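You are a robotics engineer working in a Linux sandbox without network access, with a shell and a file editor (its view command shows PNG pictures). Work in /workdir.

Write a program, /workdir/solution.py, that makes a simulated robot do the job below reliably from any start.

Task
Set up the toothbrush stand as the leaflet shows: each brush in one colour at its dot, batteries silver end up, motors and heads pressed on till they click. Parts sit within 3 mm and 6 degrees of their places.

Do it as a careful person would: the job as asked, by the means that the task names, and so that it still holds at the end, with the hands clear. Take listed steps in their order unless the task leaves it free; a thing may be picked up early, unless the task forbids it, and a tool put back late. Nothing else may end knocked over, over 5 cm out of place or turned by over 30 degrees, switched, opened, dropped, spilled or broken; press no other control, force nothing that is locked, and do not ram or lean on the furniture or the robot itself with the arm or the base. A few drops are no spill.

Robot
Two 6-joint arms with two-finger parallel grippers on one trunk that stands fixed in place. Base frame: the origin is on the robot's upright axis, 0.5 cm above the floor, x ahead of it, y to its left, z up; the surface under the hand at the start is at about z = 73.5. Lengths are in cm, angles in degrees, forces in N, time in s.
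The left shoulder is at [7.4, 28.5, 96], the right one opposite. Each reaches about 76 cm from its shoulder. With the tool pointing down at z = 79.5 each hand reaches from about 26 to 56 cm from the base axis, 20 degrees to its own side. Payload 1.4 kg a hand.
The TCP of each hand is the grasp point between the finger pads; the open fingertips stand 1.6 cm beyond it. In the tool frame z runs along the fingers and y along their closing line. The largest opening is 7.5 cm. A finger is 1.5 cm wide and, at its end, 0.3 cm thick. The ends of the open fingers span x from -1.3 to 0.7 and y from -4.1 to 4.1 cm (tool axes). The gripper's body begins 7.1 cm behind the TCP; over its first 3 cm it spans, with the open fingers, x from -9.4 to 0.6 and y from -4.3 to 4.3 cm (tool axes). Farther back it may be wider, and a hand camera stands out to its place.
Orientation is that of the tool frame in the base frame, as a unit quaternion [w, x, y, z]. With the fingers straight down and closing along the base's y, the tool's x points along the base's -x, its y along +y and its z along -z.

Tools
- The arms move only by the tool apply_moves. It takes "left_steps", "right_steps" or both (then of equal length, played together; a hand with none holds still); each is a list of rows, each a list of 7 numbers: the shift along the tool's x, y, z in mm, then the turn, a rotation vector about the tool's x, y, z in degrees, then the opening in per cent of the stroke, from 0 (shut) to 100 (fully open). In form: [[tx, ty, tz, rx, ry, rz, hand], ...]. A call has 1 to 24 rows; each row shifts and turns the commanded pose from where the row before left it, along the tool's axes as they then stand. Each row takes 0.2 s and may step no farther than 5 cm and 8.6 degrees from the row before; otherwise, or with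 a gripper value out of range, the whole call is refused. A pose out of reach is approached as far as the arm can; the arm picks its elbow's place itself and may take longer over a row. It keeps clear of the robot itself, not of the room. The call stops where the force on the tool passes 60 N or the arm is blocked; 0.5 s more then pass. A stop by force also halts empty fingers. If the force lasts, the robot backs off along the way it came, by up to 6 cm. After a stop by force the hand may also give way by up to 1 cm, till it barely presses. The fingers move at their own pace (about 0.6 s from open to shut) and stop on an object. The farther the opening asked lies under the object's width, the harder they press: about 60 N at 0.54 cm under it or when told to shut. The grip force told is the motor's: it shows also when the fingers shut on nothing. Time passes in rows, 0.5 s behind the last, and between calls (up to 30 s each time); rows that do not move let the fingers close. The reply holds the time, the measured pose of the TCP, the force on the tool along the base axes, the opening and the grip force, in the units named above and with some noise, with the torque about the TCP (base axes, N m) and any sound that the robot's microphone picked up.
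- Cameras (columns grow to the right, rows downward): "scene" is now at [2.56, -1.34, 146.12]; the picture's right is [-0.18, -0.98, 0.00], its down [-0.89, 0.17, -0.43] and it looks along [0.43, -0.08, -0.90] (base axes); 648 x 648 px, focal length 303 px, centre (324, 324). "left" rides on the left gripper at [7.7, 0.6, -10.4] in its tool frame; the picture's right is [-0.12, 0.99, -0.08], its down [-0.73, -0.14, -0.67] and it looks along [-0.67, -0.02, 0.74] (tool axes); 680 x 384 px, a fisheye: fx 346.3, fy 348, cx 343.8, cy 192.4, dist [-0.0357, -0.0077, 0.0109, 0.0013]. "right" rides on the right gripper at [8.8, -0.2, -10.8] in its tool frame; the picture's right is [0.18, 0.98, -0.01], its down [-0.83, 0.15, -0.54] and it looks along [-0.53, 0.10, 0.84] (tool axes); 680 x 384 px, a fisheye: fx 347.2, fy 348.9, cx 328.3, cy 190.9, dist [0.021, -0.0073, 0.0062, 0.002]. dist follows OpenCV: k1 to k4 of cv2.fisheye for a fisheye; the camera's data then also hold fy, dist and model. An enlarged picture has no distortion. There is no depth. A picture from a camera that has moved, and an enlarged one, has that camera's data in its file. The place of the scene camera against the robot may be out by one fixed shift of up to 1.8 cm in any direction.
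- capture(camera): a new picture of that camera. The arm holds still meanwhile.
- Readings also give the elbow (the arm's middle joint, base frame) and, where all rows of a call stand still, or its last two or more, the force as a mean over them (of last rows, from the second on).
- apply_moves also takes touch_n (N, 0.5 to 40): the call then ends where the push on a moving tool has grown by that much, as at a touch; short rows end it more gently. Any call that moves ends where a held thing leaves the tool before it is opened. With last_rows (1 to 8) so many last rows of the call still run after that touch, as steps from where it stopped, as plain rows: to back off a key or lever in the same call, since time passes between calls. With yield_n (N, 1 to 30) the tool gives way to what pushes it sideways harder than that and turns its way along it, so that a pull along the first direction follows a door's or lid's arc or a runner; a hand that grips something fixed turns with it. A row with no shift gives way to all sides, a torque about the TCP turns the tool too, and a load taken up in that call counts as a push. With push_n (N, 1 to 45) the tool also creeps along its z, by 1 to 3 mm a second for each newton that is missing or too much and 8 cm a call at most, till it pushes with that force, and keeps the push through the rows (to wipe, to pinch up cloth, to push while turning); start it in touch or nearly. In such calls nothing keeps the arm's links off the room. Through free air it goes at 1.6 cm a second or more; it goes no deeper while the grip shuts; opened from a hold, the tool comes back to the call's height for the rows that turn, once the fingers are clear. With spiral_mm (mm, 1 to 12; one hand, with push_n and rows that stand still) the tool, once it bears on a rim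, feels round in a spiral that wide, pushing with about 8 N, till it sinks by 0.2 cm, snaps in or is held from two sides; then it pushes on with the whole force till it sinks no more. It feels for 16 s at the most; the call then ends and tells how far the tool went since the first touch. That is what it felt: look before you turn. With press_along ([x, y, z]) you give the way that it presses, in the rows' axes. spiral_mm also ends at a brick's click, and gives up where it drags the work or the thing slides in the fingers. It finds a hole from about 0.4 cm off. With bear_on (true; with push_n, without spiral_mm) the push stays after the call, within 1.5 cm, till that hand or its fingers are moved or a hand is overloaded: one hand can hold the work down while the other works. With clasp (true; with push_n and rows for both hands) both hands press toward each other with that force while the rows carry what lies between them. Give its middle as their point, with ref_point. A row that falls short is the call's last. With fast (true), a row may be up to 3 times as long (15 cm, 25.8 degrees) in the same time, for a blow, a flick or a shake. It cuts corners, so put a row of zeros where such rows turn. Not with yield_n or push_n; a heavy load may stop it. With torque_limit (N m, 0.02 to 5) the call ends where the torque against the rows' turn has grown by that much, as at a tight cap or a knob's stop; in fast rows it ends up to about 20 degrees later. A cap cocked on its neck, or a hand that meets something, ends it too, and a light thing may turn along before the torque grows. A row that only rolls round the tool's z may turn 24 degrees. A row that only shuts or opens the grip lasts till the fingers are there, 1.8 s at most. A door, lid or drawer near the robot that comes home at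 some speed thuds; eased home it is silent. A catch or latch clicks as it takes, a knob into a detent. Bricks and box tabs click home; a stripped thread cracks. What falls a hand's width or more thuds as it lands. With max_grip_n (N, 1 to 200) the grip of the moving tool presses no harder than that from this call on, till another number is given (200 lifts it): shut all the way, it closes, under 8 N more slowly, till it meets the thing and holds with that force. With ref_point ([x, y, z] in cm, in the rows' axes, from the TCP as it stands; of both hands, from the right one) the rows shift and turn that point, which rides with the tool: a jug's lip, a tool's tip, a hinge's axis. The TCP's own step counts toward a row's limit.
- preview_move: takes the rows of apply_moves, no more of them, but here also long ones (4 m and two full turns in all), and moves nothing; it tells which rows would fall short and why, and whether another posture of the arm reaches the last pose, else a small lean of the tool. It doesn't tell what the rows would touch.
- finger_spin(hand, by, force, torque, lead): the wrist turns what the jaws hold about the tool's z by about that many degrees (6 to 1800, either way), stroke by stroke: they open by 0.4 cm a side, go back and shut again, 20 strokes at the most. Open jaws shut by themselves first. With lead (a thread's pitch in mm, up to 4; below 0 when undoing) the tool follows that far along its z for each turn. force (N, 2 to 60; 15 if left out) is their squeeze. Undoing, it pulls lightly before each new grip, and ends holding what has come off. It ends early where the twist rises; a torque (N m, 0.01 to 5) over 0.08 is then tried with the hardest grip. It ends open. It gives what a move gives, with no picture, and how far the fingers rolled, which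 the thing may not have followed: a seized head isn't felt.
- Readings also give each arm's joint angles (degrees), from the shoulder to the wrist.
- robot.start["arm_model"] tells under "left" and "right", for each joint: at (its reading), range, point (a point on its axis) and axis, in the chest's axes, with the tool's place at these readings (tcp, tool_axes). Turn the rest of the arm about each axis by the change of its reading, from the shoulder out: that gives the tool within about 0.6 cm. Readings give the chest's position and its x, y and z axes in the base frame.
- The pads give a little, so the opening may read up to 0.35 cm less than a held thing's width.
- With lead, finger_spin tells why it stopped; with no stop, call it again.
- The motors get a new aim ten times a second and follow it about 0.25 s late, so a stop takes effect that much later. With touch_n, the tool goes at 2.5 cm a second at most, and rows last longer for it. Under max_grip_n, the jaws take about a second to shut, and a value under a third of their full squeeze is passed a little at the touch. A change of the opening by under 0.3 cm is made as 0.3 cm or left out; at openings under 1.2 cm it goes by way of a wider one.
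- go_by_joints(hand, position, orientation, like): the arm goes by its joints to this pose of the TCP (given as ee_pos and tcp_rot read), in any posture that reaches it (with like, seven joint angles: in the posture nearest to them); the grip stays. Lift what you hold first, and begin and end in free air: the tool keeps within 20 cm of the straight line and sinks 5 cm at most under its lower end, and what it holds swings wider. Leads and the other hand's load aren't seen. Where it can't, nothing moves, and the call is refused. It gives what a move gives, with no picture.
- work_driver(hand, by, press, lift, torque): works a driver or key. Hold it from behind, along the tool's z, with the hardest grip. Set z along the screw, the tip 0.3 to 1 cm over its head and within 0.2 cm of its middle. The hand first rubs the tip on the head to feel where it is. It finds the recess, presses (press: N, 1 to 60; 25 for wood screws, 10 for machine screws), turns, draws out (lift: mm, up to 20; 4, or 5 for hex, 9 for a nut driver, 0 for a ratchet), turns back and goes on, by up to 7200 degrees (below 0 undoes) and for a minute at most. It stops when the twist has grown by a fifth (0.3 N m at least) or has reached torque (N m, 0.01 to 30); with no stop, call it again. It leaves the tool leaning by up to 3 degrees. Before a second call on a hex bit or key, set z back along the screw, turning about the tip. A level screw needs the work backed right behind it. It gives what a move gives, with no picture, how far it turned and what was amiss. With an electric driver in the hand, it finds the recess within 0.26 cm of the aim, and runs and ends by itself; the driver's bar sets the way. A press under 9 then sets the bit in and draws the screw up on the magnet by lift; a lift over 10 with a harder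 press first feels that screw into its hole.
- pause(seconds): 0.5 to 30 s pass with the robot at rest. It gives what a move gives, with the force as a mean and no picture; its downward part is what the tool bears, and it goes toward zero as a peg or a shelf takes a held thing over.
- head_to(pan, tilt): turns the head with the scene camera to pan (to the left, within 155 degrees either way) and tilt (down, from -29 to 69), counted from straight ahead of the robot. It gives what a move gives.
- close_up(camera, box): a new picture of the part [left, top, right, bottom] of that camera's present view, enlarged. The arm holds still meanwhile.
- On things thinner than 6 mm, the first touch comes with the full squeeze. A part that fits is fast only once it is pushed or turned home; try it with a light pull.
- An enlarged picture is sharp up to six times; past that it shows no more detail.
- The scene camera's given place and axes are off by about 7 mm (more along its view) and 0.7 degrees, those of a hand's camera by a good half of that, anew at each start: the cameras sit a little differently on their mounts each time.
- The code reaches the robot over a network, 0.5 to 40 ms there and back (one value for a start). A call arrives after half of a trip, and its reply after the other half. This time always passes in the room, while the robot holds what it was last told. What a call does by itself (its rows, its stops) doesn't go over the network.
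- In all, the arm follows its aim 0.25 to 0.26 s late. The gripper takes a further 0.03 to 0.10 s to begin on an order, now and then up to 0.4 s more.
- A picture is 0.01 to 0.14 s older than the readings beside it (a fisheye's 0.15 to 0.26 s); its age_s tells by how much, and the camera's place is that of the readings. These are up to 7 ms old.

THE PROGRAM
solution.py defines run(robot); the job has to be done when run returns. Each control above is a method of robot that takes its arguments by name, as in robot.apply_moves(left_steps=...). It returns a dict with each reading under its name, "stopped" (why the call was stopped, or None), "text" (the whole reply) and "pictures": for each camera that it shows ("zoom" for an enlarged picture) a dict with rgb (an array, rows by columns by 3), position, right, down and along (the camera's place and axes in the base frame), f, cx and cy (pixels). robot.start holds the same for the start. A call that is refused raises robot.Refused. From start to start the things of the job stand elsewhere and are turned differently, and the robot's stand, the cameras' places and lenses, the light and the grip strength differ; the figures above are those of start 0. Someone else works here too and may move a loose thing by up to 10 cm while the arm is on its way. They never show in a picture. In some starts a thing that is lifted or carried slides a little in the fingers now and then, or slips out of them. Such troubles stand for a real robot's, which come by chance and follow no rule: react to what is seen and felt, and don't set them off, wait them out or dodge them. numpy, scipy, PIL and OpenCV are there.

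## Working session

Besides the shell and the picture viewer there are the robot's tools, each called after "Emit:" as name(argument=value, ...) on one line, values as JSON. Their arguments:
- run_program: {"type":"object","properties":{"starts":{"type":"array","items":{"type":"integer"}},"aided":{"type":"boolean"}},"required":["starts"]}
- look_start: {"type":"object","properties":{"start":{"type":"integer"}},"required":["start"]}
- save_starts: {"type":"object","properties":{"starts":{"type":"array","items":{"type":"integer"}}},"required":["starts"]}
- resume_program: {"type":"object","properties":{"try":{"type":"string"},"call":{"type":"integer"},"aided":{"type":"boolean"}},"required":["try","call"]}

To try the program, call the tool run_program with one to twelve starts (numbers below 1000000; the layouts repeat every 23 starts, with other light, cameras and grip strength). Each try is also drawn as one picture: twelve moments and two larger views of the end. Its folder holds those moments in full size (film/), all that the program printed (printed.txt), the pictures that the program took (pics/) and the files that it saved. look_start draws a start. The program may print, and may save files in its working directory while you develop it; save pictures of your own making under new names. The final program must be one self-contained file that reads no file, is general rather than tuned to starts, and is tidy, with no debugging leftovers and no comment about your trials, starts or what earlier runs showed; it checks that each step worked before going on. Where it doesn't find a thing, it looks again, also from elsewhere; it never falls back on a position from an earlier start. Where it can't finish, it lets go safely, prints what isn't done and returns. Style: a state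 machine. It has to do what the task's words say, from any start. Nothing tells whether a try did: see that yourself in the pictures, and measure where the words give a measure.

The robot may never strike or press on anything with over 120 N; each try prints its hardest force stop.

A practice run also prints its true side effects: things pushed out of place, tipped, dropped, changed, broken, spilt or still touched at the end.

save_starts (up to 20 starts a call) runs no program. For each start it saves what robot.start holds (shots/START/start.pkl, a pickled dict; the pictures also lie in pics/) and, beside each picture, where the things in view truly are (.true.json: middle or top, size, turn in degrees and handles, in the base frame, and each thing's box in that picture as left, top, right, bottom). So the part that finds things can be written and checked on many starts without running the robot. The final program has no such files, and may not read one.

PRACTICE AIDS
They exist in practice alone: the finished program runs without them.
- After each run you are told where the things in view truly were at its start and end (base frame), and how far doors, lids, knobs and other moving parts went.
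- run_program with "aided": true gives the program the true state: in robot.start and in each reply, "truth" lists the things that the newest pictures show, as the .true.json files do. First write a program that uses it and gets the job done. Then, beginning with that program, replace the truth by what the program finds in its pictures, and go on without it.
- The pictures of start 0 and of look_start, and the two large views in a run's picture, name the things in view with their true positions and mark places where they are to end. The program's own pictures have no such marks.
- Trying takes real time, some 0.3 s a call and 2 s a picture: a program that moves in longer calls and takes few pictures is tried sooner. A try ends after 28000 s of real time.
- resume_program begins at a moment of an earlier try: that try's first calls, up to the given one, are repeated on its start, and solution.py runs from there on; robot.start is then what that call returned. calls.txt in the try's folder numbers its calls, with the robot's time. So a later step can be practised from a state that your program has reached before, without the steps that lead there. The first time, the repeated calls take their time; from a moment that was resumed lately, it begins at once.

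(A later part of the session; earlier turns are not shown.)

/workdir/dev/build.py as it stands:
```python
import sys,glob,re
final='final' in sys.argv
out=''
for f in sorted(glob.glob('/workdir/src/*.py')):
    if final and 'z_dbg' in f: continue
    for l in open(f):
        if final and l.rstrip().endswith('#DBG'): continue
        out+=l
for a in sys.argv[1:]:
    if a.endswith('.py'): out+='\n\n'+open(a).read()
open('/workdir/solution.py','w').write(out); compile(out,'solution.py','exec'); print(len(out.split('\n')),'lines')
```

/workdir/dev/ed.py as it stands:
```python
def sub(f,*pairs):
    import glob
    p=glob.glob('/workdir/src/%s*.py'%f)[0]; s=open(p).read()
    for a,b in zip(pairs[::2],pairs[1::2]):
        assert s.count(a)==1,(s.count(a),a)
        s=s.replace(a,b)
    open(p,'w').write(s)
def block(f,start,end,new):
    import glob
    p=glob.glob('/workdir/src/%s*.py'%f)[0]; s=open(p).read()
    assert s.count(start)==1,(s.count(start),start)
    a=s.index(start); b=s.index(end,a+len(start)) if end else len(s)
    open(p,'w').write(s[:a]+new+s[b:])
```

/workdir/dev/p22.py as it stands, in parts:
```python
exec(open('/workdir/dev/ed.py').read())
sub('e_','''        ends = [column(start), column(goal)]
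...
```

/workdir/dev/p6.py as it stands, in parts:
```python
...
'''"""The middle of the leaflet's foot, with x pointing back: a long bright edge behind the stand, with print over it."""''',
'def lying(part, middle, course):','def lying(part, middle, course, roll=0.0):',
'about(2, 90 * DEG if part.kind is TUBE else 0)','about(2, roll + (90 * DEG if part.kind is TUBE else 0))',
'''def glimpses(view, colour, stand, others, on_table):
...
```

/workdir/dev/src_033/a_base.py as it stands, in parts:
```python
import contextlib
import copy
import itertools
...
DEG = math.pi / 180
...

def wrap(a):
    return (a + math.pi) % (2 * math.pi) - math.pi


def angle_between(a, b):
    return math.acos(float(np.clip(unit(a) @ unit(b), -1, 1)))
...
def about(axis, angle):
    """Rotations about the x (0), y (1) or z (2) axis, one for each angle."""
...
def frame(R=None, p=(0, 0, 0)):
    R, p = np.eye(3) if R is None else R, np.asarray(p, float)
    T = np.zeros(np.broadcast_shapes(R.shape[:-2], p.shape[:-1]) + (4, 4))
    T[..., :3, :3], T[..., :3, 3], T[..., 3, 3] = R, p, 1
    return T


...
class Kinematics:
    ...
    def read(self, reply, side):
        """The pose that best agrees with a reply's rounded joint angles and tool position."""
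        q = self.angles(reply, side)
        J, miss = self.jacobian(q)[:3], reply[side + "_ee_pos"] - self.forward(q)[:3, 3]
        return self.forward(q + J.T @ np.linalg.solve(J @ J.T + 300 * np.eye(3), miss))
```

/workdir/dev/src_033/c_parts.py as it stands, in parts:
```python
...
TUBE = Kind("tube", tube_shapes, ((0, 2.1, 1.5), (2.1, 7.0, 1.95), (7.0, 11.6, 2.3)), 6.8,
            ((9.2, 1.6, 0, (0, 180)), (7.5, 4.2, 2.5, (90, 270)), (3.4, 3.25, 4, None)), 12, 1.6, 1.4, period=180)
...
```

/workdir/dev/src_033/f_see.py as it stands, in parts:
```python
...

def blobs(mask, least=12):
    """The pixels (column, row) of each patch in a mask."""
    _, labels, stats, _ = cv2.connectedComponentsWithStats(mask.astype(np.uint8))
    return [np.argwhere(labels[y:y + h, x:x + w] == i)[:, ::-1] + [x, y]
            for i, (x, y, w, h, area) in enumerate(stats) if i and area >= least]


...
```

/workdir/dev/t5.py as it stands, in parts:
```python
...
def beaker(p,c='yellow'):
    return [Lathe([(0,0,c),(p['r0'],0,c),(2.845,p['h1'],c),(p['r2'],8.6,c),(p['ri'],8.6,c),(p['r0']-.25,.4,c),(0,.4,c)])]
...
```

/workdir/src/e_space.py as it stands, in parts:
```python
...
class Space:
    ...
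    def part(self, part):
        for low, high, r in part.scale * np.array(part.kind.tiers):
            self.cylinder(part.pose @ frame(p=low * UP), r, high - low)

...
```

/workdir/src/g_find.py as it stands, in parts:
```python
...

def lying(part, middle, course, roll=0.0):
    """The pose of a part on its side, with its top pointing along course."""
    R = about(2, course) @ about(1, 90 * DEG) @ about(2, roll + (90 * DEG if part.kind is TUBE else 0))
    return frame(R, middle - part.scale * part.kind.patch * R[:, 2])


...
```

```bash
cd /workdir && cat > dev/p23.py <<'E'
exec(open('/workdir/dev/ed.py').read())
sub('a_','''def wrap(a):
    return (a + math.pi) % (2 * math.pi) - math.pi


''','',
'import contextlib\n','''"""Sets up the toothbrush stand: handles, batteries, motors and heads, then the tube and the beaker.

The hands' cameras survey the table, and the stand serves to calibrate both arms. Each part is then moved in
one or more legs: it is taken, and either set down to be taken anew or guided into its place while the other
hand watches. Things are located by fitting the outlines of their models to the pictures. Job, at the end of
the file, is the state machine. Lengths are in cm and poses are 4 x 4 matrices in the base frame.
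"""
import contextlib
''')
sub('f_','def blobs(mask, least=12):','def blobs(mask):','area >= least]','area >= 12]')
sub('g_','def lying(part, middle, course, roll=0.0):','def lying(part, middle, course):','about(2, roll + (90 * DEG if part.kind is TUBE else 0))','about(2, 90 * DEG if part.kind is TUBE else 0)')
E
python3 dev/p23.py; python3 dev/build.py final; awk 'length>126{print FILENAME": "FNR": "$0}' src/[a-k]*.py | grep -v DBG | cut -c1-170; python3 dev/build.py
```

```text
2781 lines
src/b_vision.py: 235:         return 0.01 / np.clip(norm(self.project(P + 0.01 * side) - self.project(P)), 1e-6, 0.025 * self.f[0] / norm(P - self.eye))
src/d_arm.py: 164:             lag[j] += 0.4 * (np.clip(self.strain[j], *sorted(np.sign(travel[j]) * FRICTION[j] * np.array([-0.3, 2.2]))) - lag[j])
src/e_space.py: 146:         for need, least, height, extra in ((2, 2, headroom, 20), (2, 2, 0, 60), (2, 0.7, 0, 60), (1, 0.4, 0, 100), (0.4, -FAR, 0, 150)):
src/g_find.py: 75:     return leeway([sideways, sideways, upward], [0.3, 0.3, 15]) if part.upright else leeway([sideways, sideways, upward], [2, 2, 10])
src/g_find.py: 180:     return [Body([Hull(corners(0.004, 1, LEAFLET_SLANT), "white")], sheet @ frame(p=[0, (left + right) / 2, 0]), left - right)]
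src/g_find.py: 187:     if not view.inside(uv, 8).all() or view.pixel_size(points[0]) > 0.17 or abs(unit(points[0] - view.eye) @ part.axis) > 0.95:
src/h_plan.py: 144:         ok = np.flatnonzero((room > 3 * DEG) & (np.abs(T[:, 2, 1]) < 0.4) & (np.abs(q[:, 0]) < 125 * DEG) & (T[:, 2, 2] < 0.1))
src/h_plan.py: 156:                 solids[near] = np.minimum(solids[near], space.clearances(arm, high[i[near]], min(width + 2.0, FULL_OPENING))[0])
src/h_plan.py: 255:         return cheapest(self.transfer(take.min(), arm, take.argmin(), part.pose, part.socket) for arm, take in self.takes.items())
src/h_plan.py: 266:             onward = {arm: every.cost + every.best(np.min([self.rate(every, arm, pose, lift, True) for pose in homes.values()], 0))
src/k_job.py: 192:         views = [self.sight(a, part.point(0.25 * part.kind.length * UP), max(part.kind.length + 4, 11), 0.3) for a in self.lookers]
2952 lines
```

Emit:
run_program(starts=[1001,1002,1003,1004,1005,1006,1007,1008])

```text
start 1001: the program ran to its end; ended at 1647 s after 1106 calls; force stops 0; side effects: none; picture: runs/036_start1001/film.png
truly, at the start (base frame, cm): toothbrush stand middle [35.5, 21.0, 75.1], turned -67.0 degrees; blue brush handle middle [68.9, 45.2, 76.6], turned 147.0 degrees; battery middle [37.6, -11.0, 75.5], turned -124.0 degrees; red brush handle middle [23.0, 40.4, 76.6], turned 55.0 degrees; battery middle [51.1, 23.6, 75.5], turned -15.0 degrees; green brush handle middle [32.8, -25.6, 76.6], turned -138.0 degrees; battery middle [51.9, 4.7, 75.5], turned 112.0 degrees; yellow rinsing beaker middle [30.4, 48.5, 77.3], turned -9.0 degrees; teal toothpaste tube middle [56.1, 43.5, 78.7], turned 2.0 degrees; blue brush motor middle [53.6, 10.9, 76.6], turned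 -47.0 degrees; blue brush head middle [55.1, -2.8, 77.0], turned -79.0 degrees; red brush motor middle [22.6, 53.5, 74.4], turned -125.0 degrees; red brush head middle [58.1, -11.1, 77.0], turned -49.0 degrees; green brush motor middle [43.0, 44.9, 74.4], turned -30.0 degrees; green brush head middle [55.3, -6.2, 77.0], turned -72.0 degrees; toothbrush leaflet middle [69.8, 20.6, 85.6], turned -76.0 degrees
truly, at the end (base frame, cm): toothbrush stand middle [35.5, 20.9, 75.1], turned -67.0 degrees; blue brush handle middle [34.0, 25.1, 78.1], turned 122.0 degrees; red brush handle middle [36.1, 19.9, 78.1], turned 69.0 degrees; green brush handle middle [38.4, 14.9, 78.1], turned -128.0 degrees; yellow rinsing beaker middle [31.5, 31.1, 78.8], turned 23.0 degrees; teal toothpaste tube middle [40.4, 10.0, 80.3], turned 112.0 degrees; blue brush motor middle [34.0, 25.1, 84.2], turned -23.0 degrees; blue brush head middle [33.9, 25.0, 89.3], turned -66.0 degrees; red brush motor middle [36.1, 19.9, 84.2], turned 163.0 degrees; red brush head middle [36.0, 19.9, 89.3], turned -67.0 degrees; green brush motor middle [38.4, 14.9, 84.2], turned -93.0 degrees; green brush head middle [38.2, 14.8, 89.3], turned -67.0 degrees; spares holder middle [54.8, -9.2, 74.1], turned -68.0 degrees
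truly, parts that move: bathroom door lever turns from 0 (shut) to 40 (open) degrees: -0 at the start, -0 to -0 on the way, -0 at the end
approach: the red motor isn't where it was
grasp: the tube isn't where it was
check: the tube isn't home yet
The stand is set up.

start 1002: the program ran to its end; ended at 1320 s after 906 calls; force stops 0; side effects: none; picture: runs/036_start1002/film.png
truly, at the start (base frame, cm): toothbrush stand middle [45.5, 4.6, 75.2], turned -80.0 degrees; blue brush handle middle [46.5, -20.7, 76.6], turned -162.0 degrees; battery middle [40.1, -14.1, 75.6], turned -99.0 degrees; red brush handle middle [31.5, -4.4, 76.6], turned 42.0 degrees; battery middle [39.6, -26.2, 75.6], turned 175.0 degrees; green brush handle middle [46.9, 46.4, 76.6], turned 112.0 degrees; battery middle [49.2, -37.2, 75.6], turned 32.0 degrees; yellow rinsing beaker middle [34.0, 38.9, 77.3], turned -95.0 degrees; teal toothpaste tube middle [69.4, 35.3, 78.8], turned -68.0 degrees; blue brush motor middle [57.1, 18.7, 74.4], turned 82.0 degrees; blue brush head middle [63.1, -20.6, 77.0], turned -91.0 degrees; red brush motor middle [53.7, 31.1, 74.4], turned -12.0 degrees; red brush head middle [61.4, -29.6, 77.0], turned -81.0 degrees; green brush motor middle [60.8, 42.5, 74.4], turned -109.0 degrees; green brush head middle [60.3, -22.2, 77.0], turned -83.0 degrees; spares holder middle [58.9, -23.1, 74.2], turned -101.0 degrees
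truly, at the end (base frame, cm): toothbrush stand middle [45.5, 4.6, 75.2], turned -80.0 degrees; blue brush handle middle [45.0, 9.1, 78.2], turned -126.0 degrees; battery middle [45.0, 9.0, 80.5], turned -81.0 degrees; red brush handle middle [46.0, 3.4, 78.2], turned 37.0 degrees; battery middle [46.0, 3.5, 80.5], turned 170.0 degrees; green brush handle middle [46.8, -2.1, 78.2], turned 67.0 degrees; battery middle [46.9, -2.0, 80.5], turned 82.0 degrees; yellow rinsing beaker middle [43.9, 15.5, 78.9], turned -52.0 degrees; teal toothpaste tube middle [47.9, -7.3, 80.4], turned -80.0 degrees; blue brush motor middle [45.0, 9.1, 84.3], turned 52.0 degrees; blue brush head middle [44.9, 9.0, 89.4], turned -80.0 degrees; red brush motor middle [46.0, 3.4, 84.3], turned 157.0 degrees; red brush head middle [45.8, 3.4, 89.4], turned -81.0 degrees; green brush motor middle [46.8, -2.1, 84.3], turned 179.0 degrees; green brush head middle [46.7, -2.1, 89.4], turned -81.0 degrees; spares holder middle [58.9, -23.1, 74.2], turned -101.0 degrees
The stand is set up.

start 1003: the program ran to its end; ended at 1645 s after 1181 calls; force stops 0; side effects: none; picture: runs/036_start1003/film.png
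truly, at the start (base frame, cm): toothbrush stand middle [40.8, 16.8, 76.7], turned -95.0 degrees; blue brush handle middle [39.8, 44.3, 78.1], turned 174.0 degrees; battery middle [51.2, -5.5, 77.1], turned 152.0 degrees; red brush handle middle [58.3, 19.3, 78.1], turned 138.0 degrees; battery middle [46.7, -20.2, 77.1], turned -102.0 degrees; green brush handle middle [30.9, 41.6, 78.1], turned -161.0 degrees; battery middle [45.3, -0.3, 77.1], turned -80.0 degrees; yellow rinsing beaker middle [40.3, -8.4, 78.8], turned -76.0 degrees; teal toothpaste tube middle [51.7, 18.0, 80.2], turned 168.0 degrees; blue brush motor middle [52.4, 34.6, 78.1], turned -78.0 degrees; blue brush head middle [61.1, -10.5, 78.5], turned -110.0 degrees; red brush motor middle [57.4, 48.7, 75.9], turned -118.0 degrees; red brush head middle [60.7, -15.8, 78.5], turned -66.0 degrees; green brush motor middle [34.4, 36.3, 75.9], turned 15.0 degrees; green brush head middle [61.9, -4.4, 78.5], turned -87.0 degrees; bathroom door lever middle [27.2, -66.3, 102.7], turned to -0.0 degrees (shut 0.0, open 40.0)
truly, at the end (base frame, cm): toothbrush stand middle [40.8, 16.8, 76.7], turned -95.0 degrees; blue brush handle middle [41.3, 21.1, 79.7], turned 139.0 degrees; red brush handle middle [40.9, 15.7, 79.7], turned 119.0 degrees; green brush handle middle [40.5, 10.1, 79.7], turned -178.0 degrees; yellow rinsing beaker middle [41.9, 27.5, 80.3], turned -81.0 degrees; teal toothpaste tube middle [40.0, 4.9, 81.8], turned -94.0 degrees; blue brush motor middle [41.3, 21.1, 85.6], turned -73.0 degrees; blue brush head middle [41.2, 21.1, 90.6], turned -95.0 degrees; red brush motor middle [40.9, 15.7, 85.6], turned 82.0 degrees; red brush head middle [40.8, 15.7, 90.6], turned -95.0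 degrees; green brush motor middle [40.5, 10.1, 85.6], turned 144.0 degrees; green brush head middle [40.3, 10.2, 90.6], turned -96.0 degrees; bathroom door lever middle [27.2, -66.3, 102.7], turned to -0.0 degrees (shut 0.0, open 40.0); spares holder middle [60.1, -9.6, 75.7], turned -92.0 degrees
truly, parts that move: bathroom door lever turns from 0 (shut) to 40 (open) degrees: -0 at the start, -0 to -0 on the way, -0 at the end
grasp: the fingers don't get around the tube
grasp: the fingers didn't get the tube
approach: the tube isn't where it was
grasp: the fingers don't get around the tube
inspect: the arm fell short
The stand is set up.

start 1004: the program ran to its end; ended at 1423 s after 1031 calls; force stops 0; side effects: none; picture: runs/036_start1004/film.png
truly, at the start (base frame, cm): toothbrush stand middle [44.7, 0.4, 75.0], turned -100.0 degrees; blue brush handle middle [34.4, -21.9, 76.4], turned 83.0 degrees; battery middle [31.1, -6.8, 75.4], turned 17.0 degrees; red brush handle middle [52.8, 42.2, 76.4], turned 73.0 degrees; battery middle [62.6, -32.3, 75.4], turned -143.0 degrees; green brush handle middle [62.8, 36.4, 76.4], turned -117.0 degrees; battery middle [32.6, -32.3, 75.4], turned -58.0 degrees; yellow rinsing beaker middle [55.5, -0.3, 77.0], turned -27.0 degrees; teal toothpaste tube middle [37.0, -37.7, 78.4], turned -41.0 degrees; blue brush motor middle [58.1, 21.8, 74.3], turned -162.0 degrees; blue brush head middle [57.1, -34.0, 76.7], turned -90.0 degrees; red brush motor middle [46.9, 21.2, 74.3], turned -148.0 degrees; red brush head middle [56.1, -26.4, 76.7], turned -97.0 degrees; green brush motor middle [60.1, 29.1, 74.3], turned -1.0 degrees; green brush head middle [55.7, -29.6, 76.7], turned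 -74.0 degrees; spares holder middle [53.4, -28.3, 74.0], turned -81.0 degrees
truly, at the end (base frame, cm): toothbrush stand middle [44.7, 0.4, 75.0], turned -100.0 degrees; blue brush handle middle [45.6, 4.4, 77.8], turned 91.0 degrees; battery middle [45.6, 4.4, 80.0], turned 45.0 degrees; red brush handle middle [44.7, -0.8, 77.8], turned 14.0 degrees; green brush handle middle [43.7, -5.9, 77.8], turned -146.0 degrees; battery middle [44.7, -0.8, 80.0], turned 29.0 degrees; yellow rinsing beaker middle [46.8, 10.5, 78.5], turned -68.0 degrees; teal toothpaste tube middle [42.8, -10.9, 79.9], turned 80.0 degrees; blue brush motor middle [45.6, 4.4, 83.6], turned 76.0 degrees; blue brush head middle [45.5, 4.4, 88.5], turned -99.0 degrees; red brush motor middle [44.7, -0.8, 83.6], turned 72.0 degrees; red brush head middle [44.6, -0.8, 88.4], turned -100.0 degrees; green brush motor middle [43.7, -5.9, 83.6], turned 126.0 degrees; green brush head middle [43.6, -5.9, 88.4], turned -101.0 degrees; spares holder middle [53.4, -28.3, 74.0], turned -81.0 degrees
check: the tube isn't home yet
Not done: green head

start 1005: the program ran to its end; ended at 1353 s after 971 calls; force stops 0; side effects: none; picture: runs/036_start1005/film.png
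truly, at the start (base frame, cm): toothbrush stand middle [45.5, -6.0, 75.1], turned -125.0 degrees; blue brush handle middle [63.9, 30.8, 76.5], turned 3.0 degrees; battery middle [27.3, -30.9, 75.5], turned -57.0 degrees; red brush handle middle [41.7, 34.8, 76.5], turned 68.0 degrees; battery middle [43.4, -49.0, 75.5], turned 26.0 degrees; green brush handle middle [56.0, 34.7, 76.5], turned 89.0 degrees; battery middle [40.6, -23.2, 75.5], turned 52.0 degrees; yellow rinsing beaker middle [31.3, -44.1, 77.2], turned 103.0 degrees; teal toothpaste tube middle [31.5, -24.2, 78.7], turned -17.0 degrees; blue brush motor middle [65.3, 22.3, 74.4], turned 34.0 degrees; blue brush head middle [55.3, -34.9, 76.9], turned -59.0 degrees; red brush motor middle [57.0, 15.7, 74.4], turned 24.0 degrees; red brush head middle [56.1, -38.7, 76.9], turned -91.0 degrees; green brush motor middle [46.2, 23.8, 74.4], turned 76.0 degrees; green brush head middle [53.7, -41.8, 76.9], turned -85.0 degrees; spares holder middle [52.9, -37.4, 74.1], turned -95.0 degrees
truly, at the end (base frame, cm): toothbrush stand middle [45.5, -6.0, 75.1], turned -125.0 degrees; blue brush handle middle [48.2, -2.6, 78.1], turned -32.0 degrees; battery middle [48.2, -2.6, 80.3], turned -79.0 degrees; red brush handle middle [45.0, -7.1, 78.1], turned 54.0 degrees; battery middle [45.0, -7.0, 80.3], turned 43.0 degrees; green brush handle middle [41.8, -11.6, 78.1], turned 84.0 degrees; battery middle [41.9, -11.6, 80.3], turned 39.0 degrees; yellow rinsing beaker middle [52.0, 2.7, 78.8], turned -153.0 degrees; teal toothpaste tube middle [38.8, -15.8, 80.2], turned 53.0 degrees; blue brush motor middle [48.2, -2.6, 84.1], turned 129.0 degrees; blue brush head middle [48.1, -2.5, 89.1], turned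 -125.0 degrees; red brush motor middle [45.0, -7.1, 84.1], turned 151.0 degrees; red brush head middle [44.9, -7.0, 89.1], turned -126.0 degrees; green brush motor middle [41.8, -11.6, 84.1], turned 100.0 degrees; green brush head middle [41.7, -11.5, 89.1], turned -126.0 degrees; spares holder middle [52.9, -37.4, 74.1], turned -95.0 degrees
The stand is set up.

start 1006: the program ran to its end; ended at 1363 s after 972 calls; force stops 0; side effects: none; picture: runs/036_start1006/film.png
truly, at the start (base frame, cm): toothbrush stand middle [46.9, -22.0, 75.7], turned -100.0 degrees; blue brush handle middle [32.1, -53.7, 77.1], turned -62.0 degrees; battery middle [35.6, -17.0, 76.1], turned -83.0 degrees; red brush handle middle [34.9, -4.4, 77.1], turned -152.0 degrees; battery middle [36.8, -25.2, 76.1], turned -95.0 degrees; green brush handle middle [56.6, 9.0, 77.1], turned 166.0 degrees; battery middle [55.2, -65.6, 76.1], turned 102.0 degrees; yellow rinsing beaker middle [34.9, -44.3, 77.8], turned -47.0 degrees; teal toothpaste tube middle [56.8, -15.0, 79.2], turned -38.0 degrees; blue brush motor middle [65.8, 0.4, 75.0], turned -81.0 degrees; blue brush head middle [51.6, -46.9, 77.5], turned -85.0 degrees; red brush motor middle [59.3, 0.4, 75.0], turned -73.0 degrees; red brush head middle [52.4, -43.5, 77.5], turned -88.0 degrees; green brush motor middle [65.1, 11.9, 75.0], turned 180.0 degrees; green brush head middle [54.1, -50.8, 77.5], turned -104.0 degrees; spares holder middle [50.8, -47.9, 74.8], turned -89.0 degrees
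truly, at the end (base frame, cm): toothbrush stand middle [46.9, -22.0, 75.7], turned -100.0 degrees; blue brush handle middle [47.8, -17.9, 78.6], turned -7.0 degrees; battery middle [46.0, -28.5, 80.8], turned -99.0 degrees; red brush handle middle [46.9, -23.2, 78.6], turned -161.0 degrees; battery middle [47.0, -23.3, 80.8], turned -86.0 degrees; green brush handle middle [46.0, -28.5, 78.6], turned 124.0 degrees; yellow rinsing beaker middle [48.8, -11.7, 79.3], turned 32.0 degrees; teal toothpaste tube middle [45.1, -33.6, 80.7], turned 78.0 degrees; blue brush motor middle [47.8, -17.9, 84.5], turned 55.0 degrees; blue brush head middle [47.7, -17.9, 89.4], turned -100.0 degrees; red brush motor middle [46.9, -23.2, 84.5], turned 6.0 degrees; red brush head middle [46.8, -23.2, 89.5], turned -98.0 degrees; green brush motor middle [46.0, -28.5, 84.5], turned 12.0 degrees; green brush head middle [45.8, -28.5, 89.5], turned -100.0 degrees; spares holder middle [50.8, -47.9, 74.8], turned -89.0 degrees
carry: the blue motor isn't in the fingers as it should be
The stand is set up.

start 1007: the program ran to its end; ended at 1609 s after 1076 calls; force stops 0; side effects: none; picture: runs/036_start1007/film.png
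truly, at the start (base frame, cm): toothbrush stand middle [36.2, 1.5, 75.7], turned -101.0 degrees; blue brush handle middle [53.0, 31.4, 77.2], turned -139.0 degrees; battery middle [59.5, -28.7, 76.2], turned 65.0 degrees; red brush handle middle [40.7, 30.3, 77.2], turned 42.0 degrees; battery middle [30.0, -27.2, 76.2], turned -176.0 degrees; green brush handle middle [52.0, 19.8, 77.2], turned 90.0 degrees; battery middle [62.9, -31.1, 76.2], turned -139.0 degrees; yellow rinsing beaker middle [47.6, -13.0, 77.9], turned -4.0 degrees; teal toothpaste tube middle [23.9, -7.9, 79.4], turned -24.0 degrees; blue brush motor middle [47.2, 37.9, 75.0], turned 131.0 degrees; blue brush head middle [45.5, -35.6, 77.6], turned -97.0 degrees; red brush motor middle [57.5, 11.3, 75.0], turned -143.0 degrees; red brush head middle [44.1, -26.7, 77.6], turned -93.0 degrees; green brush motor middle [43.2, 22.0, 75.0], turned 178.0 degrees; green brush head middle [46.9, -32.9, 77.6], turned -82.0 degrees; spares holder middle [43.9, -31.5, 74.8], turned -92.0 degrees
truly, at the end (base frame, cm): toothbrush stand middle [36.2, 1.5, 75.7], turned -101.0 degrees; blue brush handle middle [37.3, 5.7, 78.8], turned -167.0 degrees; red brush handle middle [36.2, 0.3, 78.8], turned 41.0 degrees; battery middle [35.1, -5.2, 81.0], turned 177.0 degrees; green brush handle middle [35.1, -5.2, 78.8], turned 79.0 degrees; yellow rinsing beaker middle [38.6, 12.2, 79.5], turned -25.0 degrees; teal toothpaste tube middle [34.1, -10.4, 80.9], turned -103.0 degrees; blue brush motor middle [37.3, 5.7, 84.9], turned 80.0 degrees; blue brush head middle [37.2, 5.8, 89.9], turned -101.0 degrees; red brush motor middle [36.2, 0.3, 84.9], turned -105.0 degrees; red brush head middle [36.1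, 0.3, 89.9], turned -101.0 degrees; green brush motor middle [35.1, -5.2, 84.9], turned 34.0 degrees; green brush head middle [35.0, -5.2, 89.9], turned -102.0 degrees; spares holder middle [43.9, -31.5, 74.8], turned -92.0 degrees
grasp: the fingers didn't get the tube
grasp: the tube isn't where it was
grasp: the arm fell short
carry: there is no free way for the arm
The stand is set up.

start 1008: the program ran to its end; ended at 1177 s after 841 calls; force stops 0; side effects: none; picture: runs/036_start1008/film.png
truly, at the start (base frame, cm): toothbrush stand middle [34.7, -7.1, 75.3], turned -79.0 degrees; blue brush handle middle [45.0, 12.0, 76.8], turned 173.0 degrees; battery middle [34.3, -45.6, 75.7], turned 170.0 degrees; red brush handle middle [33.4, 36.6, 76.8], turned -25.0 degrees; battery middle [53.6, -53.6, 75.7], turned 103.0 degrees; green brush handle middle [52.6, -9.8, 76.8], turned 34.0 degrees; battery middle [46.2, -23.3, 75.7], turned -126.0 degrees; yellow rinsing beaker middle [44.9, -45.2, 77.5], turned -102.0 degrees; teal toothpaste tube middle [58.6, -46.1, 79.0], turned 125.0 degrees; blue brush motor middle [43.5, 25.0, 76.8], turned -62.0 degrees; blue brush head middle [54.1, -28.9, 77.2], turned -83.0 degrees; red brush motor middle [30.7, 15.8, 74.6], turned -52.0 degrees; red brush head middle [56.6, -31.6, 77.2], turned -96.0 degrees; green brush motor middle [37.5, 26.4, 74.6], turned 62.0 degrees; green brush head middle [55.2, -37.2, 77.2], turned -51.0 degrees; toothbrush leaflet middle [66.8, 1.4, 85.9], turned -83.0 degrees
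truly, at the end (base frame, cm): toothbrush stand middle [34.7, -7.1, 75.3], turned -79.0 degrees; blue brush handle middle [34.1, -2.7, 78.4], turned 143.0 degrees; battery middle [35.1, -8.3, 80.7], turned 180.0 degrees; red brush handle middle [35.1, -8.2, 78.4], turned -22.0 degrees; battery middle [34.1, -2.7, 80.7], turned 156.0 degrees; green brush handle middle [36.2, -13.7, 78.4], turned 45.0 degrees; battery middle [36.2, -13.7, 80.7], turned -125.0 degrees; yellow rinsing beaker middle [32.8, 3.8, 79.1], turned -10.0 degrees; teal toothpaste tube middle [37.1, -19.0, 80.6], turned -79.0 degrees; blue brush motor middle [34.1, -2.7, 84.5], turned -95.0 degrees; blue brush head middle [33.9, -2.7, 89.6], turned -79.0 degrees; red brush motor middle [35.1, -8.2, 84.5], turned -35.0 degrees; red brush head middle [34.9, -8.2, 89.6], turned -80.0 degrees; green brush motor middle [36.2, -13.7, 84.5], turned 126.0 degrees; green brush head middle [36.0, -13.7, 89.6], turned -79.0 degrees; spares holder middle [53.0, -34.6, 74.3], turned -81.0 degrees
The stand is set up.
```

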